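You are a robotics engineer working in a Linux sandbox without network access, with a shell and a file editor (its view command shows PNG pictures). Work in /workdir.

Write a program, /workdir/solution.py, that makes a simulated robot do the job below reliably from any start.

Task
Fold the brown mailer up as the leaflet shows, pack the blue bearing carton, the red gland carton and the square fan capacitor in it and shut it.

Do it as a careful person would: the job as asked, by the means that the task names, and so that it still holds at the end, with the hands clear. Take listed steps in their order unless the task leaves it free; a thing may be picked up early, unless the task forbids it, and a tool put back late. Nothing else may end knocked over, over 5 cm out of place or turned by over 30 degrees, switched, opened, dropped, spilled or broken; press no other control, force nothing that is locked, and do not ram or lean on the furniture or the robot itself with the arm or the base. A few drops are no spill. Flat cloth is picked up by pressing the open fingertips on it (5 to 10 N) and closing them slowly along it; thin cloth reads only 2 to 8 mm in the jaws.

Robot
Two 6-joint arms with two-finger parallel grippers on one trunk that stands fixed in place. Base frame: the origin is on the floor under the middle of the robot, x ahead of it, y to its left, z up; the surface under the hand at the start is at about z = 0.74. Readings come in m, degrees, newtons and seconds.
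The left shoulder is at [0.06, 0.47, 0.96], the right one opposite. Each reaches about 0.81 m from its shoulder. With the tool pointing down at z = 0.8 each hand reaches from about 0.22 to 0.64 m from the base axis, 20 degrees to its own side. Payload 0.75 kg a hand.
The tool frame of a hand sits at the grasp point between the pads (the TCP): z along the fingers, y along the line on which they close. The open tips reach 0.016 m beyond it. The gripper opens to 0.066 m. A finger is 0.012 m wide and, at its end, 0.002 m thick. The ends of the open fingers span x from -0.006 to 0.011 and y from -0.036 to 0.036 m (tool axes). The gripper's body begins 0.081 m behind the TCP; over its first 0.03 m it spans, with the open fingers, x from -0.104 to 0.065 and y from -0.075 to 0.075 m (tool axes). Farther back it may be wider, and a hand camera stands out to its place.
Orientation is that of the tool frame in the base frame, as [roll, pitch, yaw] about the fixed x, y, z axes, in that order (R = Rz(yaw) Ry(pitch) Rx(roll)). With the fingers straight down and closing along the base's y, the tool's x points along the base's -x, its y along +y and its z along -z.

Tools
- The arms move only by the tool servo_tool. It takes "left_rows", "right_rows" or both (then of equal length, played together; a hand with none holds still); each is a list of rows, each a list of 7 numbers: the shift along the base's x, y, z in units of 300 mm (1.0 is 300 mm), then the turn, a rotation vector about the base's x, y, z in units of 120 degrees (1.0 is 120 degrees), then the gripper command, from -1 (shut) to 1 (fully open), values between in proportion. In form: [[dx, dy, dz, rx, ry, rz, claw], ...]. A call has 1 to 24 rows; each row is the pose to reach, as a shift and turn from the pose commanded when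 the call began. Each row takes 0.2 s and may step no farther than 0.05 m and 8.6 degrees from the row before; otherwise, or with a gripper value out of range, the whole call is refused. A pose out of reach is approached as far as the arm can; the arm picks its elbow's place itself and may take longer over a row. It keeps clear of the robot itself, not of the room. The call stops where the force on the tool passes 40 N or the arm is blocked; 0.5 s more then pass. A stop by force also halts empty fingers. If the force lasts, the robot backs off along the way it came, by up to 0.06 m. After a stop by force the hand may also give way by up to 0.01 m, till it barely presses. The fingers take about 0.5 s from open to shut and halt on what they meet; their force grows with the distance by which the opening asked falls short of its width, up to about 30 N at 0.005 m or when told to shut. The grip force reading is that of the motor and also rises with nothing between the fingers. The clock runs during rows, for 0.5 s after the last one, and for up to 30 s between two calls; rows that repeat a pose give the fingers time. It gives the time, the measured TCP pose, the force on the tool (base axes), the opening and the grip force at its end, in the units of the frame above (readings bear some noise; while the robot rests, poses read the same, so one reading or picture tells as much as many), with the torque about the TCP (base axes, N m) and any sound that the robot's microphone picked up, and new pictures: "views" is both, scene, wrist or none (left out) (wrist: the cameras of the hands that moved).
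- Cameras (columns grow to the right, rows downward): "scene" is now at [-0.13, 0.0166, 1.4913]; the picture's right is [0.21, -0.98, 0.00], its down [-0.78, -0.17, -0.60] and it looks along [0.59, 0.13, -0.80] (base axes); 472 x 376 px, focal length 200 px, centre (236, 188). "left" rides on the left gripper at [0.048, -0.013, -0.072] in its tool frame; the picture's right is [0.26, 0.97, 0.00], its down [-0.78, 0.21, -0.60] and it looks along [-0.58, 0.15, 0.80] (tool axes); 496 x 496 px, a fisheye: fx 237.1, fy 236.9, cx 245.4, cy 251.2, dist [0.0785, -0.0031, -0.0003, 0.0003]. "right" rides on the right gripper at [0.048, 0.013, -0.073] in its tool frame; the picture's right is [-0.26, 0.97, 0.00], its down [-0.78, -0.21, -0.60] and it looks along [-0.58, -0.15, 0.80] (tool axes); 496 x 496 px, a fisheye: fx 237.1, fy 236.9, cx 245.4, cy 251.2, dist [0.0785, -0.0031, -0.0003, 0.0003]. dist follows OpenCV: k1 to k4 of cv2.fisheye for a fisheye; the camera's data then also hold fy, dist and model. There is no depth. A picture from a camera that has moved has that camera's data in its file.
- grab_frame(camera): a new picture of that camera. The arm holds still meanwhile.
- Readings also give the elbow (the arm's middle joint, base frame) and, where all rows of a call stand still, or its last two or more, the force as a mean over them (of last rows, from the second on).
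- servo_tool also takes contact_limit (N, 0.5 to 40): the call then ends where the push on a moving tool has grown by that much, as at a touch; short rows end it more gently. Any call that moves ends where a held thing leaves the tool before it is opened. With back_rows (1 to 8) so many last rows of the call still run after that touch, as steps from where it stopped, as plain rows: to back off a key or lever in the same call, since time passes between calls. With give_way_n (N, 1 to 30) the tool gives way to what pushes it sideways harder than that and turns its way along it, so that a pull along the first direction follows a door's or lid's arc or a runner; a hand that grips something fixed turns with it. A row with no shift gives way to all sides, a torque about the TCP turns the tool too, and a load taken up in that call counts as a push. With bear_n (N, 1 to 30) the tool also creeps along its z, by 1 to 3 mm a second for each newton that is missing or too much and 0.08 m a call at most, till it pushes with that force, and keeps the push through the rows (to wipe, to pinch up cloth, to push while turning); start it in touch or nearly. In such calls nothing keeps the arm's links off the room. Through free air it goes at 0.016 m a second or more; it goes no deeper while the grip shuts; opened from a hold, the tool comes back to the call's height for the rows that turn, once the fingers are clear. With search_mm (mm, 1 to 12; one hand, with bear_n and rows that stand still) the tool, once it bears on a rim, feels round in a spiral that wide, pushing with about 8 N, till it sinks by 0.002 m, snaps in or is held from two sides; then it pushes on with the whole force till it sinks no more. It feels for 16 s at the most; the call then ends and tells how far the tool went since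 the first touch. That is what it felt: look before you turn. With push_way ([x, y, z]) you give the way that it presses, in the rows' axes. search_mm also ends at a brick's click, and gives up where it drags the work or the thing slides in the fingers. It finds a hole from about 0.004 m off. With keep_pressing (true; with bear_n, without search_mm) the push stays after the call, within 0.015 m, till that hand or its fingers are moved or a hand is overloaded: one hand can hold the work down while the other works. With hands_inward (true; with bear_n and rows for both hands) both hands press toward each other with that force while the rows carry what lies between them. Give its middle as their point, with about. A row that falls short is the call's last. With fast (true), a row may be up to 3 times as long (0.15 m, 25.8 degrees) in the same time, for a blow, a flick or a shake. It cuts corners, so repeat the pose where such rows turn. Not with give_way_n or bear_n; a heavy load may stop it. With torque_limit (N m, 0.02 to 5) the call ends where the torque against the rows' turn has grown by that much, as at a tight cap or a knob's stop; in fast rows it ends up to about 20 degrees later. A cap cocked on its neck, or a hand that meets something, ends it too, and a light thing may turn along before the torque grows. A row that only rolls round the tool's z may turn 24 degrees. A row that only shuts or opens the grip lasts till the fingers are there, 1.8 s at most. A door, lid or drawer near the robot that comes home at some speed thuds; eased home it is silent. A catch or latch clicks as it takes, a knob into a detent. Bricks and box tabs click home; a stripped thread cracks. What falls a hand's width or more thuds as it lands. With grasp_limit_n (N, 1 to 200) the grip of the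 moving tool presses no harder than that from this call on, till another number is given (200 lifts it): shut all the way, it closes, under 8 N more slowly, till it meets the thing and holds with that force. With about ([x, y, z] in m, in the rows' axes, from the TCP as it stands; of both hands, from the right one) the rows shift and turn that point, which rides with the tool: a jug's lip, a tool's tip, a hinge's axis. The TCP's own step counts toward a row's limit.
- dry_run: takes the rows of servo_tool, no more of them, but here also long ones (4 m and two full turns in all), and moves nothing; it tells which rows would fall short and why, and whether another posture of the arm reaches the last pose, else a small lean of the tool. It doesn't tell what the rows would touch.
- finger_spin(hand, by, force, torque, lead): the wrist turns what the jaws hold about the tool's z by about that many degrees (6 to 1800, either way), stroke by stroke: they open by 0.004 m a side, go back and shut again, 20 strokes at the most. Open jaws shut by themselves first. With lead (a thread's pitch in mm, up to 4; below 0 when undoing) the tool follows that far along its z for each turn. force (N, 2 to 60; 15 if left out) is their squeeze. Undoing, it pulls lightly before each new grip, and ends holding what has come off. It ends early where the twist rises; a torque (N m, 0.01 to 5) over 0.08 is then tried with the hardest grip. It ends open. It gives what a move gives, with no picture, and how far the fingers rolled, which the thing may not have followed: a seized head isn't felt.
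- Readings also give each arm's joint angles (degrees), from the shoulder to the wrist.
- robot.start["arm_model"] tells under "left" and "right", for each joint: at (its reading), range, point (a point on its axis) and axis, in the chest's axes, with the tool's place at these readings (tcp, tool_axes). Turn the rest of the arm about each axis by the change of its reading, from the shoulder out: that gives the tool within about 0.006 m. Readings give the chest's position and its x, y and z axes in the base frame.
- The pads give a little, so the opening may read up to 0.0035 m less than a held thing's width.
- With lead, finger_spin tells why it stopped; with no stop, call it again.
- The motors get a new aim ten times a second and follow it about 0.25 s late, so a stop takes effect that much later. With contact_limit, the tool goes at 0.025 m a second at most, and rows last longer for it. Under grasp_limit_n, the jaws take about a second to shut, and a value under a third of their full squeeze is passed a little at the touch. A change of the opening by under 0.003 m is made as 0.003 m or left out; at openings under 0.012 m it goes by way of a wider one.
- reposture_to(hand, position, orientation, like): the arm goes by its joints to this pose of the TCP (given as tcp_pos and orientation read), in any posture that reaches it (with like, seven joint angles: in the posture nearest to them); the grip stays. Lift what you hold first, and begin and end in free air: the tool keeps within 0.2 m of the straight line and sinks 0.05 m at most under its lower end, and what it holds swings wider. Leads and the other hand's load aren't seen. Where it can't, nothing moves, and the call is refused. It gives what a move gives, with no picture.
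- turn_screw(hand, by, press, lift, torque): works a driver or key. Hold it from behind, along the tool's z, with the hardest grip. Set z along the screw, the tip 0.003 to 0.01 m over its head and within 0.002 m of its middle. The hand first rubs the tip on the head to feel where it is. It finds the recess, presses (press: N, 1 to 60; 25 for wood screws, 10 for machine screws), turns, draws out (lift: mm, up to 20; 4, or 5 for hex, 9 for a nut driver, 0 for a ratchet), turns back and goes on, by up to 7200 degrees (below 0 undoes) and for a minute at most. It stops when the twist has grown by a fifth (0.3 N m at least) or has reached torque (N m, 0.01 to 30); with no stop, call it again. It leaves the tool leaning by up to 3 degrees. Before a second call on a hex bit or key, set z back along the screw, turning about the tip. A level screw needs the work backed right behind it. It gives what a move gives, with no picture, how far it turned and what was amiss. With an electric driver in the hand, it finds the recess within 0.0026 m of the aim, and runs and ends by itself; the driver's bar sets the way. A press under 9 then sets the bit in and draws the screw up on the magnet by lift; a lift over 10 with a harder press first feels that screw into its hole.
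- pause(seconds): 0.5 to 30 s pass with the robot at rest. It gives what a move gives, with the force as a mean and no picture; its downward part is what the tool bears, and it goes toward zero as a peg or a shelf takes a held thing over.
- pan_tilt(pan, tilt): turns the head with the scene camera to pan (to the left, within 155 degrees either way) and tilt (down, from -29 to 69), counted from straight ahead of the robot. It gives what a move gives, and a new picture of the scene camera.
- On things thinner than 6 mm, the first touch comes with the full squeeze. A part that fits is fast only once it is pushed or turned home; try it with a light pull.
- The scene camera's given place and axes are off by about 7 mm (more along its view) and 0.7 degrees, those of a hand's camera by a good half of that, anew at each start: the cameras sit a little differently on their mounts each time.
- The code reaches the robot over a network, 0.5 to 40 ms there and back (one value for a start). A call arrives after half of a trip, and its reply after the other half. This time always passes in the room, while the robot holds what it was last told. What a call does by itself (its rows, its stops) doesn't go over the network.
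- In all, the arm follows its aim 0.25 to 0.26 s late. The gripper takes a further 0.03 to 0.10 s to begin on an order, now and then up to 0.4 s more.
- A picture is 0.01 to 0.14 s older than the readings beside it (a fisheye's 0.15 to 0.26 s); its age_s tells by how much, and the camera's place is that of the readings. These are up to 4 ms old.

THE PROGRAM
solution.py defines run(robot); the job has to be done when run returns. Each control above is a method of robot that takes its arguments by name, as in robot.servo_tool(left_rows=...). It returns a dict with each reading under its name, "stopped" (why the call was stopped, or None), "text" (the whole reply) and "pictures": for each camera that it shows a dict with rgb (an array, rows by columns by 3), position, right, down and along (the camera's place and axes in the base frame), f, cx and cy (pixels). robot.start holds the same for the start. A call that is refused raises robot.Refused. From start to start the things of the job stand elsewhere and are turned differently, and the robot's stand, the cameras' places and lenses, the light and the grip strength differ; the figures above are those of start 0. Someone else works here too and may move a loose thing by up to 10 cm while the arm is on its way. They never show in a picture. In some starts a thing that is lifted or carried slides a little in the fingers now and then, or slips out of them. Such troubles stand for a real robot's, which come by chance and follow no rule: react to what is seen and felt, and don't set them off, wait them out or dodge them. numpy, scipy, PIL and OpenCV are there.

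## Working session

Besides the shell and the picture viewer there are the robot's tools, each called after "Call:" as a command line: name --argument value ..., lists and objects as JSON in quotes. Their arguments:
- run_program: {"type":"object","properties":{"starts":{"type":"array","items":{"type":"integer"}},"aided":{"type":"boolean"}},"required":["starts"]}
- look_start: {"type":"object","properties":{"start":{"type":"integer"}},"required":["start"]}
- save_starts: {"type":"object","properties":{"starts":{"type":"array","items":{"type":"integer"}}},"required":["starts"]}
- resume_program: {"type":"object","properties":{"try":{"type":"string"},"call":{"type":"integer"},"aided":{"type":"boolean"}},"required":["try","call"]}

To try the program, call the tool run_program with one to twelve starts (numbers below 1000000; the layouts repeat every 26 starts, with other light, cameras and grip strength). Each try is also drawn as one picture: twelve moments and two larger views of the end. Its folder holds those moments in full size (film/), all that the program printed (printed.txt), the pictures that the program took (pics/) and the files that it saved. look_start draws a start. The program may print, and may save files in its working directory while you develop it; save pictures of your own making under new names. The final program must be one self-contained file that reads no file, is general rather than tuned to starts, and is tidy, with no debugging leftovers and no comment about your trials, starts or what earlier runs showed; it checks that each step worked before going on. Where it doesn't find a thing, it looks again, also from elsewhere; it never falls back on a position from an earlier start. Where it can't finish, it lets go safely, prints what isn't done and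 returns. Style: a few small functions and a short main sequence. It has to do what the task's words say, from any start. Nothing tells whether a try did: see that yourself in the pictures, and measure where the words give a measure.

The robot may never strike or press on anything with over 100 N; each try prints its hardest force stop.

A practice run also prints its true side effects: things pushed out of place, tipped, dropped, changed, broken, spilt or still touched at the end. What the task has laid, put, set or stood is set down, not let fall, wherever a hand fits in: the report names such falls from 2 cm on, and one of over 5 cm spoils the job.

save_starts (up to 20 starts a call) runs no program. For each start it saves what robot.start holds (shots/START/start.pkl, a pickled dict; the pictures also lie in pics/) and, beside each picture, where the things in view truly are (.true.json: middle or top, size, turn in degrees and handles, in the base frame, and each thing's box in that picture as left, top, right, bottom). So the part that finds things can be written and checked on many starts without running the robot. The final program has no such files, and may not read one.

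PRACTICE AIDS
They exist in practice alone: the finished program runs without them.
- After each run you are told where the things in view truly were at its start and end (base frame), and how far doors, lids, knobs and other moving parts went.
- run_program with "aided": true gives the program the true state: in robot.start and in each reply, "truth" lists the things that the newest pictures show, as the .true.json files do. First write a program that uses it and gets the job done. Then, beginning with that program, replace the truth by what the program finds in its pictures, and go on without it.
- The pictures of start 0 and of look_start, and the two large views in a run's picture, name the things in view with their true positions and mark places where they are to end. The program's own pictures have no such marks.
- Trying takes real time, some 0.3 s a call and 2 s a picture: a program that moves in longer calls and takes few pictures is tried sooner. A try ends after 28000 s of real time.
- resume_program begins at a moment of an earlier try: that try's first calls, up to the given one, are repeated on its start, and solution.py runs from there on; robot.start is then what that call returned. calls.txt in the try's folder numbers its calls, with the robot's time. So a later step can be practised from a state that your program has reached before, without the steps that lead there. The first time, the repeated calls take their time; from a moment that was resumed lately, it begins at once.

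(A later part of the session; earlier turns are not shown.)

```bash
cd /workdir && sed -n 1,520p job.py
```

```text
from dev import *
OTHER = {'left': 'right', 'right': 'left'}
UP = np.array([0, 0, 1.])
WALLS = {'front': -1, 'back': 1}
BENCH = 390.0

class Stuck(Exception):
    pass

# ---------------------------------------------------------------- poses by the mailer

def each(path):
    return {hand: path(hand) for hand in HANDS}

def raised(X, height):
    return pose(p=height * UP) @ X

def at_height(X, height):
    return raised(X, TABLE + height - X[2, 3])

def backed(X, length):
    return X @ pose(p=[0, 0, -length])

def finger(width=OPEN):
    """The tip of the finger that lies lowest when a hand leans in from its side; with a negative width, the other one."""
    return TIP + [0, width / 2, 0]

def place(c, hand, at, lean=0, heading=90, roll=-90, point=TIP, tilt=0):
    """A hand's pose by the mailer's axes, mirrored for the right hand; at heading 90 it leans in from its own side, at 0 from the front."""
    s = SIDE[hand]
    R = hand_at(np.zeros(3), -heading * s, lean, roll * s)[:3, :3] @ turn([0, -tilt, 0])
    return c.box @ pose(R, np.multiply(at, [1, s, 1]) - R @ (point * [1, s, 1]))

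def where(c, hand, point=TIP):
    s = SIDE[hand]
    return apply(inv(c.box) @ c.arms[hand].pose, point * [1, s, 1]) * [1, s, 1]

def on_panel(c, hand, name, u, w, off=0, **angles):
    """Where a point of the blank's underside gets to, by the hand's mirrored axes, with the creases at these angles."""
    s, full = SIDE[hand], lambda key: key if key in PANELS else f'{hand} {key}'.replace('_', ' ')
    frames = panel_frames({**c.angles, **{full(key): angle for key, angle in angles.items()}})
    return apply(frames[full(name)], [u, s * w, -off]) * [1, s, 1]

def side_arc(u, hinge, radius, angle):
    a = np.radians(angle)
    return np.array([u, hinge + radius * np.cos(a), CARD / 2 + radius * np.sin(a)])

def stand_by(c, *hands):
    c.move(**{hand: place(c, hand, [-60, 200, 130], 35) for hand in hands})

def lookout(hand, variant=0):
    x, y, z, yaw = ((330, 460, 220, -20), (400, 330, 260, -70), (440, 480, 240, 30))[variant % 3]
    return hand_at([x, y * SIDE[hand], TABLE + z], yaw * SIDE[hand])

def withdraw(c, variant=0):
    c.move(250, **each(lambda hand: (lookout(hand, variant), OPEN)))
    for hand in HANDS:
        if c.arms[hand].q[4] < 0:
            c.jump(hand, lookout(hand, variant))

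def pinch(c, *hands):
    """Shut the fingers; tells whether each hand has card between them."""
    c.move(hold=4, **{hand: (None, 0) for hand in hands})
    say('pinch', *[c.arms[hand].width for hand in hands])
    return all(1 < c.arms[hand].width < 22 for hand in hands)

def let_go(c, *hands, width=26):
    for hand in hands:
        c.arms[hand].load = np.zeros(3)
    c.move(hold=3, **{hand: (None, width) for hand in hands})
    c.move(**{hand: backed(c.arms[hand].target, 70) for hand in hands})

def press(c, force, *hands):
    for hand in hands:
        c.arms[hand].load = -force * UP
    c.move(hold=4, **{hand: (None, None) for hand in hands})

# ---------------------------------------------------------------- finding the blank and making room

def find_blank(c):
    """Find the flat blank and calibrate both arms and the scene camera on it."""
    for hand in HANDS:
        c.jump(hand, lookout(hand))
    for pan in (0, 0, 20, -20):
        c.take(c.robot.pan_tilt(pan=pan, tilt=54))
        scene = c.view('scene')
        c.box, score = search_mailer(scene, {}, np.array([380, 0]), 280, np.arange(-60, 61, 3))
        say('blank', score, c.box[:2, 3], yaw_of(c.box))
        if score > .25:
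            surveyed = c.survey()
            withdraw(c)
            if surveyed:
                return c.align_scene()
    raise Stuck('the flat mailer was not found')

def touch_point(c, hand):
    """A point of the flat card that the hand reaches with ease."""
    rows = [(-10, 150)] if 'back' in c.angles else [(-10, 220), (15, 220), (40, 220), (80, 130)]
    points = np.array([(u, SIDE[hand] * w, 0) for u, most in rows for w in range(40, most + 1, 10)])
    wish = [max(c.box[0, 3] - 10, 310), c.box[1, 3] / 2 + 130 * SIDE[hand], TABLE]
    return points[norm(apply(c.box, points) - wish, axis=1).argmin()]

def slide(c, x):
    """Drag the mailer with two fingertips to the middle of the table, square to the robot."""
    goal = planar(x, 0, 0)
    for _ in range(4):
        if apart(c.box, goal) < 14:
            return
        points = each(lambda hand: touch_point(c, hand))
        both = lambda box, z: each(lambda hand: hand_at(apply(box, points[hand] + z * UP), -90 * SIDE[hand], 25, -90 * SIDE[hand]))
        c.move(**{hand: (X, 0) for hand, X in both(c.box, 70).items()})
        c.go(**both(c.box, 10))
        if c.look(HANDS) < 12:
            c.move(30, 0, **both(c.box, 2))
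            press(c, 5, *HANDS)
            c.move(60, **each(lambda hand: [both(blend(c.box, goal, s), 2)[hand] for s in (.25, .5, .75, 1)]))
            press(c, 0, *HANDS)
            c.box = goal
        c.move(**each(lambda hand: [raised(c.arms[hand].target, z) for z in (10, 80)]))
        c.look(HANDS)
    if apart(c.box, goal) > 40:
        raise Stuck('the mailer would not slide into place')

# ---------------------------------------------------------------- handling the items

def spot_item(c, name, wrong=()):
    """Find an item roughly, by the best sighting of the three cameras that lies off the leaflet and off the places found empty."""
    barred = lambda P: ((P[..., 0] > c.depth - 10) & (abs(P[..., 1]) < 250)) + sum(norm(P - spot, axis=-1) < 30 for spot in wrong)
    sightings = [search_item(c.bare_view(camera), name, np.array([460, y]), (250, size), 4, barred=barred)
                 for camera, y, size in (('scene', 0, 660), ('left', 360, 300), ('right', -360, 300))]
    say('spot', name, *[np.r_[score * 100, X[:2, 3]] for X, score in sightings], item_truth(c, name))
    return max(sightings, key=lambda sighting: sighting[1])[0]

def touches_mailer(c, X, margin=8):
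    frames = panel_frames(c.angles)
    P = np.vstack([apply(inv(X) @ c.box @ frames[name], points[:, :3]) for name, points in RIMS.items()])
    return any(((P > low - margin) & (P < high + margin)).all(1).any() for low, high in BULK)

def grasps(c, hand, name, leans, worst=8):
    """Ways to hold an item by two of its sides, each as the hand's pose in the item's frame; the best first."""
    arm, item, found = c.arms[hand], c.items[name], []
    others = [other[:3, 3] for key, other in c.items.items() if key != name]
    for yaw in range(90, 450, 90 if ITEMS[name][1] == ITEMS[name][2] else 180):
        for lean in leans:
            hold = hand_at([0, 0, 4.5], yaw, lean)
            (q, easy), (_, easy_above) = arm.solve(item @ hold), arm.solve(item @ backed(hold, 60))
            body = apply(item @ hold, BODY)
            crowded = sum(norm(apply(item @ hold, finger(w)) - other) < 48 for other in others for w in (OPEN, -OPEN))
            crowded += ((body[:, 0] > c.depth - 15) & (abs(body[:, 1]) < 330)).any()
            crowded += 2 * any(touches_mailer(c, item @ backed(hold, length)) for length in (0, 35)) + 9 * touches_mailer(c, item @ backed(hold, 70))
            if crowded <= worst and easy and easy_above and not ((body[:, 0] < 185) & (body[:, 2] < TABLE + 105)).any():
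                found.append((abs(lean) + abs(q[5]) / 10 + 50 * crowded, hold))
    return [hold for _, hold in sorted(found, key=lambda pair: pair[0])]

def close_in(c, name):
    """Bring the nearer hand over an item and measure its place from there; tells which hand."""
    wrong = []
    for attempt in range(9):
        hand = HANDS[int(c.items[name][1, 3] < 0)]
        holds = grasps(c, hand, name, LEANS)
        if holds:
            c.swing(hand, c.items[name] @ backed(holds[0], 70), OPEN)
            seen, score = search_item(c.bare_view(hand), name, c.items[name][:2, 3], 50, 1)
            say('close', name, score * 100, seen[:2, 3], yaw_of(seen), item_truth(c, name))
            if score > .5:
                shift, c.items[name] = norm((seen - c.items[name])[:3, 3]), seen
                if shift < 25:
                    return hand
                continue
        wrong.append(c.items[name][:3, 3])
        c.swing(hand, lookout(hand))
        withdraw(c, attempt)
        c.items[name] = spot_item(c, name, wrong[-2:])
        withdraw(c)
    raise Stuck(f'the {name} was not found within reach')

def holds_item(c, hand, name):
    return abs(c.arms[hand].width - ITEMS[name][1] + 1) < 4

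def pick(c, hand, name, hold):
    """Take an item up a little; tells the hand's pose in the item's frame, or None if it isn't held."""
    arm, width = c.arms[hand], ITEMS[name][1]
    c.swing(hand, c.items[name] @ backed(hold, 50), OPEN)
    seen, score = search_item(c.bare_view(hand), name, c.items[name][:2, 3], 16, 1)
    say('pick', name, score * 100, seen[:2, 3], yaw_of(seen), item_truth(c, name))
    if score < .5:
        return None
    period = 90 if width == ITEMS[name][2] else 180
    item = c.items[name] = planar(*seen[:2, 3], yaw_of(c.items[name]) + (yaw_of(seen @ inv(c.items[name])) + period / 2) % period - period / 2)
    c.go(80, **{hand: item @ backed(hold, 24)})
    c.move(50, **{hand: item @ hold})
    say('down', apply(inv(item) @ arm.pose, TIP))
    if arm.pose[2, 3] < arm.target[2, 3] + 5:
        c.squeeze = 18
        c.move(hold=5, **{hand: (None, 0)})
        say('grip', arm.width)
        if holds_item(c, hand, name):
            c.carrying = hand
            held = inv(item) @ arm.pose
            c.move(80, **{hand: raised(item @ hold, 26)})
            if holds_item(c, hand, name):
                return held
    release(c, hand, OPEN)

def release(c, hand, width):
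    c.squeeze, c.carrying = 200, None
    c.move(hold=3, **{hand: (None, width)})
    c.move(**{hand: backed(c.arms[hand].target, 70)})

def in_the_way(c, p, x):
    """Whether a point of the table lies where the hands will work, or where the blank will pass on its way there."""
    swept = np.vstack([apply(blend(c.box, planar(x, 0, 0), s), FLAT_RIM[::3, :3]) for s in np.linspace(.15, 1, 7)])
    return abs(p[1]) < (415 if abs(p[0] - BENCH) < 105 else 335) or norm(swept[:, :2] - p[:2], axis=1).min() < 48

def parking(c, hand, name, hold, scene, x):
    """The free spot nearest to the hand's side of the work, where it can set the item down."""
    rgb, P = top_view(*scene, (430, 450 * SIDE[hand]), (220, 200), 5, TABLE)
    bare = (colours(rgb)['green'] > .1) | (norm(P - c.items[name][:3, 3], axis=2) < 50)
    room = cv2.distanceTransform(bare.astype(np.uint8), cv2.DIST_L2, 5)[8:-8:2, 8:-8:2] * 5
    spots = P[8:-8:2, 8:-8:2].reshape(-1, 3)
    for k in np.argsort(norm(spots[:, :2] - [400, 440 * SIDE[hand]], axis=1) + 20 * np.maximum(65 - room.ravel(), 0)):
        spot = planar(*spots[k, :2], yaw_of(c.items[name]))
        if not in_the_way(c, spots[k], x) and c.arms[hand].solve(spot @ hold)[1]:
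            return spot

def park(c, name, x):
    """Carry an item, low over the table, to a free spot beside the work."""
    for _ in range(6):
        scene = c.view('scene')
        hand = close_in(c, name)
        for hold in grasps(c, hand, name, LEANS):
            spot = parking(c, hand, name, hold, scene, x)
            if spot is not None:
                break
        else:
            break
        held = pick(c, hand, name, hold)
        if held is not None:
            c.move(120, **{hand: raised(spot @ held, 26)})
            if holds_item(c, hand, name):
                c.move(50, **{hand: raised(spot @ held, .5)})
            c.items[name] = c.arms[hand].pose @ inv(held)
            c.items[name] = planar(*c.items[name][:2, 3], yaw_of(c.items[name]))
            release(c, hand, OPEN)
            close_in(c, name)
        c.swing(hand, lookout(hand))
        if held is not None and not in_the_way(c, c.items[name][:3, 3] + [0, 12 * SIDE[hand], 0], x):
            return
    raise Stuck(f'the {name} could not be moved out of the way')

def make_room(c):
    """Clear the items from the work and lay the blank there, short of the leaflet."""
    c.depth = free_depth(c.view('scene'))
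    x = np.clip(c.depth - 305, 290, BENCH)
    c.items = {name: spot_item(c, name) for name in ITEMS}
    for name in sorted(ITEMS, key=lambda name: -abs(c.items[name][1, 3])):
        if in_the_way(c, c.items[name][:3, 3] - [0, 10 * np.sign(c.items[name][1, 3]), 0], x):
            park(c, name, x)
    c.look()
    slide(c, x)
    withdraw(c)
    c.survey()

# ---------------------------------------------------------------- folding

def pry_up(c, hand, name, u, edge, angle, tilt=0):
    """Press one finger on the card, shut the other on a flap's edge, and tip the hand over."""
    arm, gap = c.arms[hand], 3
    corner = np.array([5. * (tilt > 0), 0, 0])
    at = lambda z, a=0, width=OPEN: place(c, hand, [u, edge + gap - OPEN, z], 1.8 - a, point=finger(-width) + corner, tilt=tilt)
    for force in (14, 16, 18, 18, 18):
        c.move(**{hand: (at(70), OPEN)})
        c.go(**{hand: at(12)})
        c.look([hand])
        c.go(40, .7, **{hand: at(6)})
        c.move(20, 0, **{hand: at(2.5)})
        arm.contact = finger(-OPEN * arm.side) + corner
        press(c, force, hand)
        c.squeeze, arm.grip = 4, 0
        c.move(hold=6, **{hand: at(2.5, 0, OPEN - gap)})
        say('shut', arm.width, where(c, hand, finger(-arm.width) + corner), where(c, hand, finger(arm.width) + corner))
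        for a in (3, 12, angle):
            held = arm.width > 55
            if held:
                c.move(**{hand: at(2.5, a, arm.width)})
        say('tipped', arm.width, where(c, hand, finger(-arm.width) + corner), where(c, hand, finger(arm.width) + corner), c.reply[hand + '_contact_force'])
        c.squeeze, arm.grip, arm.load = 200, OPEN if held and arm.width > 50 else arm.width, np.zeros(3)
        c.move(hold=5, **{hand: (None, None)})
        c.move(**{hand: [raised(arm.target, 20), (at(70), OPEN)]})
        arm.contact = TIP
        if held:
            stand_by(c, hand)
            c.look([hand], search={name: (.46 * angle - 5, 0)})
            if c.angles[name] > 7:
                return
    raise Stuck(f'the {name} would not lift')

def ear_grip(c, hand, wall, angle, steep=0):
    """The pose that holds an ear near its crease, from the side, when its wall stands at `angle`; a steep hand bends the ear back."""
    s, ear = SIDE[hand], f'{hand} {wall} ear'
    lean = 45 + angle / 45 + 12 * (wall == 'back') * np.sin(np.radians(angle)) - np.interp(angle, [105, 155], [0, steep])
    along = hand_at(np.zeros(3), -90 * s, lean)[:3, 2]
    bend = np.degrees(np.arctan(panel_frames({wall: angle})[wall][:3, 2] @ along / (s * along[1])))
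    E = panel_frames({wall: angle, ear: bend})[ear]
    return c.box @ tool(apply(E, [WALLS[wall] * 98.5, s * 105, CARD / 2]), along, -s * E[:3, 2])

def reach_under_ears(c, wall):
    at = lambda hand, r, a, width, z=0: (place(c, hand, side_arc((98.5 - 6 * (r > 30)) * WALLS[wall], 95, r, a) + z * UP, 45 + 10 * (a < 20), point=finger(width)), width)
    c.move(**each(lambda hand: at(hand, 75, 0, OPEN, 60)))
    c.go(**each(lambda hand: at(hand, 66, 0, OPEN, 8)))
    c.look(HANDS, [f'{hand} {wall} ear' for hand in HANDS])
    c.go(40, **each(lambda hand: at(hand, 58, 0, OPEN, 3)))
    c.move(60, **each(lambda hand: [at(hand, 41, 6, OPEN), at(hand, 41, 35, 40), at(hand, 24, 33, 16)]))
    c.move(40, **each(lambda hand: (ear_grip(c, hand, wall, 0), 12)))

def reach_over_ears(c, wall):
    at = lambda hand, length: (backed(ear_grip(c, hand, wall, c.angles[wall]), length), 54)
    c.move(**each(lambda hand: at(hand, 70)))
    c.look(HANDS, [wall])
    c.go(80, **each(lambda hand: [at(hand, 45), at(hand, 0)]))

def overbend(c, wall, reach, most, steep=0):
    """Hold a wall by both ears and roll it far past upright, since the crease springs back."""
    arc = lambda a, b: each(lambda hand: [ear_grip(c, hand, wall, t, steep) for t in np.linspace(a, b, int(abs(b - a) / 9) + 2)[1:]])
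    for _ in range(3):
        reach(c, wall)
        if pinch(c, *HANDS):
            break
        let_go(c, *HANDS)
    else:
        raise Stuck(f'the ears of the {wall} wall could not be held')
    c.move(**arc(c.angles.get(wall, 0), most))
    snap(c, 'over', ('scene',))
    c.move(**arc(most, 100))
    let_go(c, *HANDS)
    c.angles.update({wall: 82, **{f'{hand} {wall} ear': -8 - .7 * steep for hand in HANDS}})
    c.look(HANDS, search={wall: np.arange(2, 100, 12)})
    snap(c, 'free', ('scene', 'left'))
    if c.angles[wall] < 60:
        raise Stuck(f'the {wall} wall would not stay up')

def loosen_ears(c, wall):
    stand_by(c, *HANDS)
    for hand in HANDS:
        pry_up(c, hand, f'{hand} {wall} ear', 80 * WALLS[wall], 147.3, 33, tilt=30 * (wall == 'back'))

def set_wrists(c, over, wall):
    beside = each(lambda hand: place(c, hand, [60 * WALLS[wall], 230, 130], 50, roll=-90 if wall == 'back' else -175))
    for hand in HANDS:
        c.swing(hand, beside[hand])
        c.jump(hand, beside[hand], over)

def wall_grip(c, hand, angle):
    """The pose that holds the back wall by its end, under the lid's wing."""
    s, lean = SIDE[hand], np.radians(65)
    return c.box @ panel_frames({'back': angle})['back'] @ tool([102, s * 85, CARD / 2], [-np.cos(lean), -s * np.sin(lean), 0], [0, 0, -s])

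def hold_back_wall(c, hand, angle=86):
    for _ in range(3):
        c.swing(hand, raised(backed(wall_grip(c, hand, c.angles['back']), 85), 10), 32)
        c.go(80, **{hand: [backed(wall_grip(c, hand, c.angles['back']), length) for length in (50, 0)]})
        if pinch(c, hand):
            c.arms[hand].load, c.angles['back'] = -7 * UP, angle
            return c.move(**{hand: wall_grip(c, hand, angle)})
        let_go(c, hand)
        c.swing(hand, place(c, hand, [-60, 200, 130], 35))
        c.look(HANDS, ['back'])
    raise Stuck('the back wall could not be held')

def sweep_back_ear(c, hand, most=165):
    poke = lambda bend, out=40, up=0: place(c, hand, on_panel(c, hand, 'back ear', 90, 95 + out, 4, back_ear=bend) + up * UP, 54, tilt=np.interp(bend, [0, 100, 160], [2, 8, 18]))
    c.move(**{hand: (poke(-25, 75, 15), 0)})
    c.go(**{hand: poke(-28)})
    c.move(100, **{hand: [poke(bend) for bend in np.linspace(-10, most, 12)]})
    snap(c, 'swept', ('scene',))
    c.move(**{hand: [poke(bend) for bend in (135, 110, 85, 60, 45)] + [poke(30, 70, 50)]})
    c.angles[hand + ' back ear'] = 86

def pinch_front_ear(c, hand):
    """Sweep the ear round with one finger and pinch it to the front wall with the other."""
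    at = lambda u, width, w, z=28: (place(c, hand, [u, w, z], 35, roll=180, point=finger(width)), width)
    arm = c.arms[hand]
    c.swing(hand, *at(-104, 0, 146, 90))
    c.go(**{hand: at(-104, 0, 132)})
    c.move(80, **{hand: [at(-76, 0, 139), at(-76, 32, 137), at(-76, 52, 125), at(-76, 58, 103)]})
    c.move(80, **{hand: [at(-76, 52, 78), at(-72, 32, 62)]})
    c.squeeze = 12
    c.move(hold=4, **{hand: (at(-56, 6, 60)[0], 0)})
    snap(c, 'pinch', ('scene',))
    c.squeeze, pinched = 200, 4 < arm.width < 13 and norm(apply(arm.pose, TIP) - apply(arm.target, TIP)) < 9
    c.move(80, **{hand: [at(-56, 22, 62), at(-56, 34, 80), at(-56, 38, 102), at(-72, 50, 116), at(-72, 50, 150, 90)]})
    return pinched

def fold_ears(c, hand):
    front, back, pinched = hand + ' front ear', hand + ' back ear', False
    c.look(HANDS)
    for _ in range(3):
        if c.angles[back] < 45:
            sweep_back_ear(c, hand)
        pinched = pinched or pinch_front_ear(c, hand)
        c.angles[front] = 86 * pinched
        stand_by(c, hand)
        c.look(HANDS, search={back: (86, -5, 25)})
        snap(c, 'ears', ('scene', hand))
        if pinched and c.angles[back] > 45:
            return
    raise Stuck(f'the {hand} ears would not fold in')

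def side_grip(c, hand, fold, reach, lean=None, width=None):
    """The upper fingertip on the inner wall and the lower one on the outer wall, or as near to it as `lean` and `width` allow."""
    top = min(.47 * fold, 64)
    upper = on_panel(c, hand, 'inner', -12, 168.2 + reach, outer=90, top=top, inner=fold - top)
    lower = on_panel(c, hand, 'outer', -12, 127.7, outer=90)
    if lean is None:
        lean, width = np.degrees(np.arctan2(upper[2] - lower[2], lower[1] - upper[1])), norm(upper - lower)
    return place(c, hand, upper, lean, point=finger(-width), tilt=np.interp(lean, [10, 45], [20, 6])), width

def raise_side(c, hand):
    """Lift the side wall by its end, then push it upright close to its top crease, so that this will bend most."""
    at = lambda radius, angle, width=0: (place(c, hand, side_arc(-12, 98.2, radius, angle), np.interp(angle, [15, 50], [45, 50]), point=finger(-width), tilt=6), width)
    c.move(**{hand: at(158, 22)})
    c.go(**{hand: at(142, 2.2)})
    c.move(60, **{hand: [at(120, 1), at(113, 15)]})
    c.move(100, **{hand: [at(112 - angle / 14, angle) for angle in range(28, 101, 12)]})
    c.move(**{hand: [at(110, 80), at(112, 60), at(112, 42), at(78, 34)]})
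    c.move(80, **{hand: [at(77, 48), at(77, 62, 20), at(77, 76, 40), at(77, 90, 46)]})
    snap(c, 'near', ('scene',))

ROLLING = [(60, 8, 50, 46), (90, 11, 50, 44), (115, 16, 46, 40), (135, 26), (155, 33), (170, 36), (180, 37)]

def roll_side(c, hand, stages):
    """Roll the side wall over the ears and pinch it."""
    for stage in stages:
        c.move(60, **{hand: side_grip(c, hand, *stage)})
    pinch(c, hand)
    snap(c, 'shut', ('scene',))
    c.move(**{hand: side_grip(c, hand, 180, 39, -6, 9)[0]})

def lock_side(c, hand):
    """Rock the pinched side wall, which draws its inner half down; tells whether both tabs clicked into their slots."""
    arm = c.arms[hand]
    pivot, arm.load = where(c, hand, finger(arm.width)), -4 * UP
    def rock(lean, squeeze):
        c.squeeze = squeeze
        c.move(hold=3, **{hand: (None, 0)})
        c.move(hold=3, **{hand: (place(c, hand, pivot, lean, point=finger(arm.width), tilt=20), 0)})
        snap(c, f'rock{lean}', ('scene',))
    for _ in range(4):
        if c.clicks < 2:
            rock(9, 4 if arm.width < 11 else 200)
            rock(-7, 200)
    return c.clicks >= 2

def fold_side(c, hand):
    fold_ears(c, hand)
    c.clicks = 0
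    raise_side(c, hand)
    for stages in (ROLLING, *[ROLLING[:3:-1] + ROLLING[3:]] * 2):
        c.arms[hand].load = np.zeros(3)
        roll_side(c, hand, stages)
        if lock_side(c, hand):
            return c.angles.update({f'{hand} {name}': 90 for name in ('outer', 'top', 'inner', 'front ear', 'back ear')})
    raise Stuck(f'the tabs of the {hand} side would not click in')

def square_up(c):
    """With both side walls in the hands, draw the tray to the place where it is packed."""
    goal = planar(BENCH - 30, 0, 0)
    for arm in c.arms.values():
        arm.load = np.zeros(3)
    c.move(40, **each(lambda hand: goal @ inv(c.box) @ c.arms[hand].target))
    c.box = goal

def seat_sides(c):
    """Press both side walls down on their tabs."""
    top = lambda w, z: each(lambda hand: (place(c, hand, [-15, w, z], 45, roll=-60), 0))
    c.move(hold=3, **each(lambda hand: (None, 26)))
    c.move(**each(lambda hand: [place(c, hand, [-12, 95, z], lean, tilt=20) for z, lean in ((50, 0), (95, 12))]))
    c.move(**top(86, 90))
    for w in (87, 83):
        c.go(**top(w, 72))
        c.move(30, **top(w, 65))
        press(c, 12, *HANDS)
        snap(c, 'seat', ('scene', 'left'))
        press(c, 0, *HANDS)
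    c.move(**top(86, 90))
    stand_by(c, *HANDS)

def loosen_sides(c):
    """Bend the ends of the side walls up a little, so that a finger gets under them later."""
    stand_by(c, *HANDS)
    for hand in HANDS:
        pry_up(c, hand, hand + ' inner', 0, 229.7, 45)

def fold_back(c):
    loosen_ears(c, 'back')
    set_wrists(c, True, 'back')
    overbend(c, 'back', reach_under_ears, 160)
    set_wrists(c, False, 'back')
    slide(c, BENCH)

def fold_front(c):
    """The wrists can't roll far enough in one go, so the ears are taken twice."""
    loosen_ears(c, 'front')
    overbend(c, 'front', reach_under_ears, 156)
    set_wrists(c, True, 'front')
    overbend(c, 'front', reach_over_ears, 178, 34)
    set_wrists(c, False, 'front')
    stand_by(c, *HANDS)

def fold_left(c):
    c.look(HANDS, ['back'])
    hold_back_wall(c, 'right')
    fold_side(c, 'left')

def fold_right(c):
    press(c, 7, 'left')
    let_go(c, 'right')
    c.swing('right', place(c, 'right', [-60, 200, 130], 35))
    fold_side(c, 'right')
```

```bash
cd /workdir && sed -n 520,745p job.py
```

```text
def finish_tray(c):
    c.angles.update(front=89, back=89)
    square_up(c)
    seat_sides(c)
    c.look(HANDS, ['lid'])
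    snap(c, 'tray', ('scene', 'left', 'right'))
    withdraw(c)

# ---------------------------------------------------------------- packing

SPOTS = {'blue bearing carton': (-18, -32, -4), 'red gland carton': (-18, 32, -4), 'square fan capacitor': (28, 0, -25)}

def carry_in(c, hand, name):
    """Carry the held item round the lid and over a side wall, and set it down in the mailer."""
    (u, v, lean), s = SPOTS[name], SIDE[hand]
    at = lambda u, v, z, lean=lean: c.box @ hand_at([u, v, CARD + 4.5 + z], 180, lean)
    steps = (lambda: c.swing(hand, at(-40, 270 * s, 30, 0)), c.look, lambda: c.move(**{hand: [at(-35, 200 * s, 80, -4), at(u - 20, v, 80)]}),
             lambda: c.go(60, **{hand: at(u - 4, v, 62)}), lambda: c.go(60, **{hand: at(u, v, 22)}))
    for step in steps:
        step()
        if c.arms[hand].width < 20:
            return False
    for z in (12, 0):
        if c.arms[hand].pose[2, 3] < c.arms[hand].target[2, 3] + 3:
            c.move(30, **{hand: at(u, v, z)})
    say('set', where(c, hand), c.arms[hand].bias)
    c.squeeze, c.carrying = 200, None
    c.move(hold=3, **{hand: (None, ITEMS[name][1] + 9)})
    c.move(80, **{hand: at(u - 10 * (lean < -10), v, 80)})
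    snap(c, 'laid', (hand, 'scene'))
    say(item_truth(c, name))
    c.move(**{hand: [at(u - 25, v, 90), at(-40, 270 * s, 100, 0)]})
    return True

def fell_inside(c, hand, name):
    """Look for an item that slipped from the fingers below where the hand stopped; tells whether it lies in the mailer."""
    below = c.arms[hand].pose[:2, 3]
    c.move(**{hand: (at_height(c.arms[hand].target, 100), OPEN)})
    c.items[name] = search_item(c.bare_view(hand), name, below, 70, 2)[0]
    say('fell', name, c.items[name][:2, 3], item_truth(c, name))
    c.move(**{hand: c.box @ hand_at([-40, 270 * SIDE[hand], 105], 180)})
    return (abs(apply(inv(c.box), c.items[name][:3, 3])[:2]) < [55, 90]).all()

def pack(c, name):
    for attempt in range(6):
        hand = close_in(c, name)
        holds = grasps(c, hand, name, SPOTS[name][2:], attempt)
        if not holds:
            park(c, name, BENCH)
        elif pick(c, hand, name, holds[0]) is not None:
            done = carry_in(c, hand, name)
            c.squeeze, c.carrying = 200, None
            done = done or fell_inside(c, hand, name)
            c.swing(hand, lookout(hand), OPEN)
            if done:
                del c.items[name]
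                return
    raise Stuck(f'the {name} could not be packed')

# ---------------------------------------------------------------- shutting the lid

def tuck_grip(c, hand, bend):
    """The pose that holds the tuck flap by its end, from the side, when it is bent by `bend`."""
    s = SIDE[hand]
    return c.box @ panel_frames({**c.angles, 'tuck': bend})['tuck'] @ tool([263, s * 62, CARD / 2], [0, -s, 0], [0, 0, s])

def bend_tuck(c, hand):
    for _ in range(3):
        c.swing(hand, backed(tuck_grip(c, hand, c.angles['tuck']), 100), 26)
        c.look([hand], ['lid', 'tuck'])
        X = tuck_grip(c, hand, c.angles['tuck'])
        c.go(100, **{hand: [backed(X, 45), X]})
        if pinch(c, hand):
            c.arms[hand].load = -5 * UP
            c.move(**{hand: [tuck_grip(c, hand, bend) for bend in (*range(0, 136, 15), 115, 95, 74)]})
            c.angles['tuck'] = 60
            return let_go(c, hand)
        let_go(c, hand)
    raise Stuck('the tuck flap could not be held')

def wing_grip(c, hand, lid, bend):
    """The pose that holds a wing of the lid by its outer edge, tipped outward as far as the pinch allows."""
    s, lean, wing = SIDE[hand], np.radians(72 - .9 * max(lid, 0)), hand + ' wing'
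    grip = tool([198, s * 131, CARD / 2], [-np.cos(lean), -s * np.sin(lean), 0], [0, 0, -s], TIP - [0, 0, 12])
    return c.box @ panel_frames({**c.angles, 'lid': lid, wing: bend})[wing] @ grip @ about(TIP, [s * np.interp(bend, [60, 89, 98], [0, 4, 10]), 0, 0])

def set_wrist(c, hand, over):
    c.swing(hand, place(c, hand, [0, 280, 150], 60, roll=-45))
    c.jump(hand, c.arms[hand].target, over)

def pinch_wings(c):
    for hand in HANDS:
        set_wrist(c, hand, True)
        c.swing(hand, backed(wing_grip(c, hand, 0, 0), 80), 36)
    for _ in range(3):
        c.look(HANDS, ['lid', 'tuck'])
        c.go(100, **each(lambda hand: [(backed(wing_grip(c, hand, c.angles['lid'], 0), length), 36) for length in (40, 0)]))
        if pinch(c, *HANDS):
            return
        let_go(c, *HANDS)
    raise Stuck('the wings of the lid could not be held')

def lead_wings_in(c):
    """Turn both wings forward together and draw the lid down by them till they are between the walls."""
    c.box = planar(BENCH + 35, 8, 0)
    c.move(60, **each(lambda hand: wing_grip(c, hand, 0, 0)))
    for arm in c.arms.values():
        arm.load = -2 * UP
    c.move(**each(lambda hand: [wing_grip(c, hand, 0, bend) for bend in np.linspace(0, 84, 8)]))
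    for arm in c.arms.values():
        arm.load = np.array([0, -3 * arm.side, -2])
    c.move(**each(lambda hand: wing_grip(c, hand, 0, 98)))
    c.squeeze = 8
    c.move(60, **each(lambda hand: [wing_grip(c, hand, lid, bend) for lid, bend in ((10, 98), (20, 98), (30, 98), (40, 96), (50, 93))]))
    snap(c, 'down', ('scene',))
    c.squeeze = 200
    for arm in c.arms.values():
        arm.load = -1 * UP
    c.move(**each(lambda hand: wing_grip(c, hand, 50, 89)))
    c.angles.update({'lid': 50, 'tuck': 55, 'left wing': 89, 'right wing': 89})

def leave_wing(c, hand):
    X = c.arms[hand].target
    c.arms[hand].load = np.zeros(3)
    c.move(hold=4, **{hand: (None, 26)})
    c.move(60, **{hand: [pose(p=shift) @ X for shift in ([-36, 0, 10], [-44, 40 * SIDE[hand], 22])]})
    c.move(**{hand: place(c, hand, [-40, 200, 130], 66, 30, 0)})
    set_wrist(c, hand, False)

def astride(c, hand, lid, bend, back):
    """One fingertip on the tuck flap and the other on the lid, `back` from their crease."""
    rear, front = (on_panel(c, hand, name, 229.5 + r, -20, lid=lid, tuck=bend) for name, r in (('lid', -back), ('tuck', 35)))
    width, lean = norm(rear - front), np.degrees(np.arctan2(rear[2] - front[2], rear[0] - front[0]))
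    return place(c, hand, rear, lean, 0, 90, finger(width), 20 - lean / 2), width

def cage_lid(c, hand):
    """Set the open fingers astride the lid's front crease, so that the lid can't spring up."""
    stand_by(c, hand)
    c.look([hand], ['lid', 'tuck'])
    X, width = astride(c, hand, 48, 54, 26)
    c.swing(hand, raised(X, 35), width)
    c.go(**{hand: raised(X, 10)})
    c.push(hand, [(X, width)])
    snap(c, 'corner', ('scene',))

def behind(c, hand, u, w=24, z=42):
    return place(c, hand, [u, w, z], 55, 110, -75, TIP + [5, 0, 0])

def back_stop(c, hand):
    """Set the shut fingers against the back wall, so that the mailer can't slide away."""
    c.move(**{hand: [(behind(c, hand, 75, 170, 100), 0), behind(c, hand, 75, 50, 70)]})
    c.go(80, **{hand: behind(c, hand, 68)})
    c.move(20, **{hand: behind(c, hand, 58)})
    c.box = c.box @ pose(p=[where(c, hand, TIP + [5, 0, 0])[0] - 58, 0, 0])

def tuck_in(c, hand):
    """Push the tuck flap under the lid, lower it behind the front wall and press the lid home."""
    c.push(hand, [astride(c, hand, *a) for a in ((48, 75, 30), (49, 95, 35), (50, 116, 42), (56, 116, 44), (62, 116, 45), (68, 116, 45))])
    snap(c, 'in', ('scene', hand))
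    on_lid = lambda lid, lean: (place(c, hand, on_panel(c, hand, 'lid', 188, -20, lid=lid), lean, 0, 90, finger(62), 20), 62)
    c.push(hand, [on_lid(71, 2), on_lid(81, -2)])
    c.move(40, **{hand: on_lid(91, -4)})
    press(c, 6, hand)
    snap(c, 'pressed', ('scene', hand))
    press(c, 0, hand)
    c.move(**{hand: raised(c.arms[hand].target, 60)})
    c.angles.update({'lid': 88, 'tuck': 90})

def fold_tuck(c):
    c.angles.update(lid=0, tuck=0)
    bend_tuck(c, 'right')

def fold_wings(c):
    pinch_wings(c)
    lead_wings_in(c)

def shut_lid(c):
    leave_wing(c, 'right')
    cage_lid(c, 'right')
    leave_wing(c, 'left')
    stand_by(c, 'left')
    c.look(['left'], ['lid', 'tuck'])
    back_stop(c, 'left')
    tuck_in(c, 'right')
    c.move(left=[behind(c, 'left', 72, 40, 60), behind(c, 'left', 75, 170, 100)])
    stand_by(c, *HANDS)
    c.look(HANDS)
    lid = search_angle([c.view(name) for name in ('scene', *HANDS)], c.box, c.angles, 'lid', np.arange(90, 0, -10))
    say('lid', lid)
    snap(c, 'end', ('scene', 'left', 'right'))
    if lid < 80:
        raise Stuck('the lid would not stay shut')

# ---------------------------------------------------------------- the job

def stand_clear(c):
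    """Set down what is carried, open both hands, draw them back along the fingers and take them up out of the way."""
    if c.carrying:
        c.move(40, **{c.carrying: at_height(c.arms[c.carrying].target, 22)})
    c.squeeze, c.carrying = 200, None
    let_go(c, *HANDS, width=OPEN)
    c.move(**each(lambda hand: at_height(c.arms[hand].target, 170)))

STEPS = [('find the mailer', find_blank), ('make room', make_room), ('loosen the side walls', loosen_sides),
         ('raise the back wall', fold_back), ('raise the front wall', fold_front),
         ('fold the left side', fold_left), ('fold the right side', fold_right), ('seat the side walls', finish_tray),
         *[(f'pack the {name}', lambda c, name=name: pack(c, name)) for name in SPOTS],
         ('bend the tuck flap', fold_tuck), ('fold the wings in', fold_wings), ('shut the lid', shut_lid)]

def run(robot):
    c, steps = resume(robot, list(STEPS))
    try:
        while steps:
            steps[0][1](c)
            mark(c, f's{STEPS.index(steps[0]) + 1}')
            steps.pop(0)
        if UNTIL[0] < 99: return  # dev
        withdraw(c)
    except (Stuck, robot.Refused) as trouble:
        print(f'Stopped because {trouble}. Not done:', ', '.join(name for name, _ in steps))
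        stand_clear(c)
```

```bash
cd /workdir && sed -n 292,374p lib.py; cat dev.py; cat build.py; cat lg; cat clr.py
```

```text
    shades = [card_shade(pic['rgb'].astype(np.float32)) for pic, _ in views]
    scores = [sum((cover(pic, inv(camera) @ box, panel_frames({**angles, name: a})) * shade).sum() for (pic, camera), shade in zip(views, shades)) for a in choices]
    return choices[int(np.argmax(scores))]

# ---------------------------------------------------------------- the arms

TIP = np.array([3., 0, 16])
OPEN = 66.
DEAD_BAND = np.array([.2, 1.1, .45, .25, .25, .25])
STIFFNESS = np.array([1.5, 4.6, 6, .3, 1.2, .3])
JOINTS = [0, 1, 3, 4, 5, 6]
STATIONS = [([50, 150, 160], -30, -15, 0), ([-10, 150, 105], -60, 0, 0), ([100, 170, 100], -100, 0, 0),
            ([10, 140, 80], -100, 45, 0), ([70, 150, 80], -10, -15, 0), ([40, 130, 80], -80, 10, -60)]

BODY = np.array([[30, 76, -72], [30, -76, -72], [-38, 76, -72], [-38, -76, -72], [66, 0, -70], [-113, 22, -94], [-113, -22, -94]])
BULK = np.array([[[-15, -52, -20], [16, 52, 16]], [[-27, -62, -72], [30, 62, -20]], [[-38, -76, -103], [30, 76, -72]],
                 [[30, -31, -92], [66, 31, -70]], [[-113, -22, -135], [-38, 22, -94]], [[-37, -37, -230], [37, 37, -103]]])
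FINGER = np.array([[[-2, 0, 16], [8, 0, 16], [8, 2, 16], [-2, 2, 16]], [[-27, 6, -50], [26, 6, -50], [26, 30, -50], [-27, 30, -50]],
                   [[-27, 6, -66], [20, 6, -66], [20, 75, -62], [-27, 75, -66]], [[-5, 20, -32], [20, 20, -32], [20, 75, -32], [-5, 75, -32]]])
LEANS = (0, 12, -12, 25, -25, 38)

def finger_edges(width):
    """Points on the outline of both fingers as the hand's camera sees it, with tangents and outward ways."""
    out = []
    for s in (1, -1):
        a, b, inner, heel, outer, core = (np.array([x, s * (y + width / 2), z]) for x, y, z in (
            (8, 0, 16), (-1.8, 0, 16), (-23.5, 6, -44.5), (8, 2.1, 16), (16.2, 19.6, -24.5), (2, 4, 0)))
        for p, q, steps in ((a, b, np.linspace(.25, .75, 5)), (b, inner, np.linspace(.08, .9, 14)), (heel, outer, np.linspace(.08, .8, 14))):
            out += [[p + t * (q - p), unit(q - p), (p + t * (q - p) - core) * .1] for t in steps]
    return np.array(out).transpose(1, 0, 2)

class Arm:
    load = borne = np.zeros(3)
    contact = TIP

    def __init__(self, name, start):
        self.name, self.side = name, SIDE[name]
        model, chest = start['arm_model'][name], np.array(start['chest position'])
        self.zero, self.limits = np.array(model['at'])[JOINTS], np.array(model['range'])[JOINTS]
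        self.points, self.axes = (np.array(model['point'])[JOINTS] + chest) * 1000, unit(np.array(model['axis'])[JOINTS])
        self.tool = pose(Rotation.from_matrix(np.array(model['tool_axes']).T).as_matrix(), (model['tcp'] + chest) * 1000)
        self.offsets, self.bias, self.grip = np.zeros(6), np.array([0, -1., 0, 0, 0, 0]), OPEN
        self.read(start)
        self.mount = inv(self.reading) @ stated_camera(start['pictures'][name])
        self.mount[:3, 3] = 48.3, -12.8 * self.side, -73
        self.command, self.aim, self.trail = self.reading, self.q, np.zeros(6)

    def forward(self, q, jacobian=False):
        T, points, axes = np.eye(4), [], []
        for point, axis, angle in zip(self.points, self.axes, q - self.zero):
            points.append(apply(T, point))
            axes.append(T[:3, :3] @ axis)
            T = T @ about(point, axis * angle)
        T = T @ self.tool
        if jacobian:
            return T, np.vstack([np.transpose(axes), np.radians(np.cross(axes, T[:3, 3] - points).T)])
        return T

    def inverse(self, X, q, spare=0):
        weights = np.array([3, 3, 3, 1, 1, 1])
        for _ in range(25):
            T, J = self.forward(q, True)
            e, J = np.r_[turn_of(X[:3, :3] @ T[:3, :3].T), X[:3, 3] - T[:3, 3]] * weights, J * weights[:, None]
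            if abs(e).max() < .01:
                break
            step = np.linalg.solve(J.T @ J + .01 * np.eye(6), J.T @ e)
            q = q + step * min(1, 15 / abs(step).max())
            q[:5] = np.clip(q[:5], *self.limits[:5].T)
        return np.r_[q[:5], np.clip(q[5], *self.limits[5] + [spare, -spare])]

    def solve(self, X):
        """Joint angles for a pose with the wrist as it is now and its roll within range, and whether they reach the pose with ease."""
        q = self.q + self.offsets
        for s in (.5, 1):
            q = self.inverse(blend(self.pose, X, s), q, -720)
        q[5] = (q[5] + 180) % 360 - 180
        spare = np.minimum(q - self.limits[:, 0], self.limits[:, 1] - q)
        return q, norm((self.forward(q) - X)[:3, 3]) < .5 and (spare > [5, 5, 20, 5, 5, 15]).all() and abs(q[4]) > 12

    def read(self, reply):
        R = Rotation.from_euler('xyz', reply[self.name + '_orientation'], degrees=True).as_matrix()
        self.reading = pose(R, np.array(reply[self.name + '_tcp_pos']) * 1000)
        self.q = self.inverse(self.reading, np.array(reply[self.name + '_joint angles'])[JOINTS])
import pickle, glob, os, traceback, numpy as np
from lib import *
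np.set_printoptions(suppress=True,precision=1,linewidth=200)
class Rec:
    """wraps the robot: counts calls, keeps a log"""
    def __init__(s,robot,n=0): s._r=robot; s.n=n; s.start=robot.start; s.Refused=robot.Refused; s.log=[]; s.truth=None
    def __getattr__(s,k):
        f=getattr(s._r,k)
        def g(**a):
            r=f(**a); s.n+=1
            if r.get('truth'): s.truth=r['truth']
            return r
        return g
def key(r): return (round(r['t'],1),tuple(r['left_joint angles']),tuple(r['right_joint angles']))
def mark(c,name):
    rob=c.robot; c.take(rob.pause(seconds=.5)); c.robot=None
    pickle.dump((key(c.reply),rob.n,c),open(f'ck_{name}.pkl','wb')); c.robot=rob
    print('MARK',name,'call',rob.n,'t',c.reply['t'])
def begin(robot):
    if robot.start['t']<0.01: return Cell(Rec(robot)),None
    best=[]; me=key(robot.start)
    for f in glob.glob('/workdir/runs/*/ck_*.pkl'):
        if os.path.getmtime(f)<os.path.getmtime('/workdir/job_046.py'): continue
        k,n,c=pickle.load(open(f,'rb')); best.append((abs(k[0]-me[0])*.15+abs(np.subtract(k[1]+k[2],me[1]+me[2])).max(),f,n,c))
    d,f,n,c=min(best,key=lambda b:b[0])
    assert d<6,(d,f)
    c.robot=Rec(robot,n); c.take(robot.start); print('resumed',f,d); return c,os.path.basename(f)[3:-4]
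SH={'brown mailer ':'','left ':'L','right ':'R',' wall':'',' ear':'E','lid wing':'wing',' flap':'','wall ':''}
def truth(c):
    out={}
    for t in c.robot.truth or []:
        n=t['name']
        if 'now' in t:
            for a,b in SH.items(): n=n.replace(a,b)
            out[n]=t['now']
        elif n=='brown mailer': out['box']=(t['centre'],t['yaw']+90,t['tilt'])
    return out
def tipof(c,h): return apply(inv(c.box)@c.arms[h].pose,TIP)
def snap(c,tag,cams=('scene',)):
    T={}; pics={}
    for cam in cams:
        pics[cam]=(c.bare_view if tag=='item' else c.view)(cam); T.update(truth(c))
    c.nsnap=getattr(c,'nsnap',0)+1
    pickle.dump((pics,c.box,{h:(a.pose,a.width) for h,a in c.arms.items()},T,dict(c.angles)),open(f'snap_{c.nsnap:03d}_{tag}.pkl','wb'))
    print(tag,'L',tipof(c,'left'),round(c.arms['left'].width,1),'R',tipof(c,'right'),round(c.arms['right'].width,1),' '.join(f'{k}={v}' for k,v in T.items() if k=='box' or abs(v)>1))
    return T
_take=Cell.take
def take(self,reply):
    _take(self,reply)
    odd=[l[:150] for l in reply['text'].split('\n') if 'out of reach' in l or l.startswith('stopped') or 'sound' in l or 'hear' in l]
    if odd: print('   !!',reply['t'],odd)
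    big={h[0]:np.r_[reply[h+'_contact_force']].round() for h in HANDS if norm(reply[h+'_contact_force'])>LOUD[0]}
    if big and 'grab' not in reply['text'][:40]: print('   F',reply['t'],*[f'{k}{v}' for k,v in big.items()])
LOUD=[28]
Cell.take=take
_look=Cell.look
def short(n):
    for a,b in SH.items(): n=n.replace(a,b)
    return n
def look(c,*a,**k):
    prior=(c.box,dict(c.angles)); views={}; T={}
    for h in ('scene',*HANDS):
        pic,cam=c.view(h); views[h]=({**pic,'rgb':np.clip(pic['rgb'],0,255).astype(np.uint8)},cam); T.update(truth(c))
    c.view=lambda h:({**views[h][0],'rgb':views[h][0]['rgb'].astype(np.float32)},views[h][1])
    d=_look(c,*a,**k); del c.view
    c.nlook=getattr(c,'nlook',0)+1
    pickle.dump((views,prior,a,k,dict(T),c.box,{h:(x.pose,x.width) for h,x in c.arms.items()},traceback.extract_stack()[-2].name),open(f'look_{c.nlook:03d}.pkl','wb'))
    b=T.pop('box',None)
    e=np.r_[c.box[:2,3]-np.array(b[0][:2])*1000,yaw_of(c.box)-b[1]] if b else ''
    say('look',*[h[0] for h in (a[0] if a else ())],'n',getattr(c,'count',0),'moved',d,np.r_[c.box[:2,3],yaw_of(c.box)],'err',e,' '.join(f'{short(n)}={v:.0f}/{T.get(short(n),"?")}' for n,v in c.angles.items() if abs(v-T.get(short(n),v))>4 or n in [*(a[1] if len(a)>1 else ()),*k.get('search',())]))
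    return d
Cell.look=look
def item_truth(c,name):
    for t in c.robot.truth or []:
        if t['name']==name: return np.r_[np.array(t['centre'])*1000,t['yaw'],t['tilt']]

OLD={'inner':3,'back':4,'walls':5,'leftside':6,'sides':7,'tray':8,'red':11,'tucked':12,'led':13,'step1':1,'step2':2}
def resume(robot,steps):
    import dev
    c,at=dev.begin(robot)
    k=0 if not at else OLD[at] if at in OLD else int(at[1:])
    return c,steps[k:int(os.environ.get('UNTIL',UNTIL[0]))]
UNTIL=[99]

import builtins, sys
_print=builtins.print
def quiet(*a,**k):
    with open('log.txt','a') as f: _print(*a,file=f)
    if str(a[0]).startswith('Stopped'): _print(*a)
_begin=begin
def begin(robot):
    builtins.print=quiet
    return _begin(robot)
"""lib.py + job.py -> final.py, without the development hooks"""
import re,ast,sys
src=open('lib.py').read()+'\n'+open('job.py').read()
src=src.replace('resume(robot, list(STEPS))','Cell(robot), list(STEPS)').replace('box, angles, self.count = fit_mailer','box, angles, _ = fit_mailer')
out=[l for l in src.split('\n') if not re.match(r'\s*(say|snap|mark)\(|from dev import|def say\(',l) and not l.endswith('# dev')]
src='\n'.join(out)
src=re.sub(r'\n{3,}','\n\n',src)
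src=re.sub(r'\n\n(?=def |class |# ----)','\n\n\n',src)
src=re.sub(r'(# ----[^\n]*)\n\n\n',r'\1\n\n',src)
src=re.sub(r'(\n    [^\n]*)\n\n(?=[A-Z])',r'\1\n\n\n',src)
head='"""Fold the mailer, pack the two cartons and the capacitor in it, and shut it.\n\nLengths are in mm and angles in degrees.\n"""\n'
src=head+src
ast.parse(src); open('final.py','w').write(src); print(len(src.split('\n')),'lines')
#!/bin/bash
# lg RUN [from-pattern]
f=$(ls -d runs/$1*/log.txt); for x in $f; do echo "== $x"; sed -n "/${2:-.}/,/${3:-NEVER}/p" $x | sed 's/box=//; s/[LR]\(front\|back\)E=\(89\|90\)[0-9.]* *//g; s/[LR]wing=[01]\.[0-9] *//g; s/stopped in row//; s/; the commanded pose is now the measured one//' | cut -c1-${W:-215}; done
import pickle,numpy as np,lib,dev,job,fake
from job import *
key,n,c=pickle.load(open('runs/061_start13/ck_s5.pkl','rb'))
c.angles['back']=88; hand='left'
def dense(w,side):
    P=fake.parts(w,side)
    P['rail']=fake.boxpts((-38,30),(-76,76),(-103,-72),12)
    return P
def gap(X,names,angles):
    F=panel_frames(angles); out={}
    for k,P in dense(0,1).items():
        for nme in names:
            out[k+'/'+nme]=fake.panel_gap(apply(inv(c.box@F[nme])@X,P),nme)
    k=min(out,key=out.get); low=min(apply(X,P)[:,2].min() for kk,P in dense(0,1).items() if kk!='finger')-TABLE
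    return f'{out[k]:.0f} {k.split("/")[0][:4]}/{k.split()[-1][-5:]} low{low:.0f}'
import sys
def show(lean,tilt,h=90,out=40):
    print('lean',lean,'tilt',tilt,'h',h,'out',out)
    for bend in (-28,-10,10,25,40,50,60,70,85,100,130,165):
        X=place(c,hand,on_panel(c,hand,'back ear',h,95+out,4,back_ear=bend),np.interp(bend,*lean),tilt=np.interp(bend,*tilt))
        q,e=c.arms[hand].solve(X)
        print('  ',bend,gap(X,['left wing','lid'],c.angles),'|',gap(X,['left inner','left outer','left front ear','front'],c.angles),round(q[4]))
show(([0,100],[55,55]),([-28,0,40,100,160],[2,4,13,16,18]),98,40)
show(([0,30,70],[57,57,53]),([-28,0,40,100,160],[2,5,15,18,20]),98,40)
```

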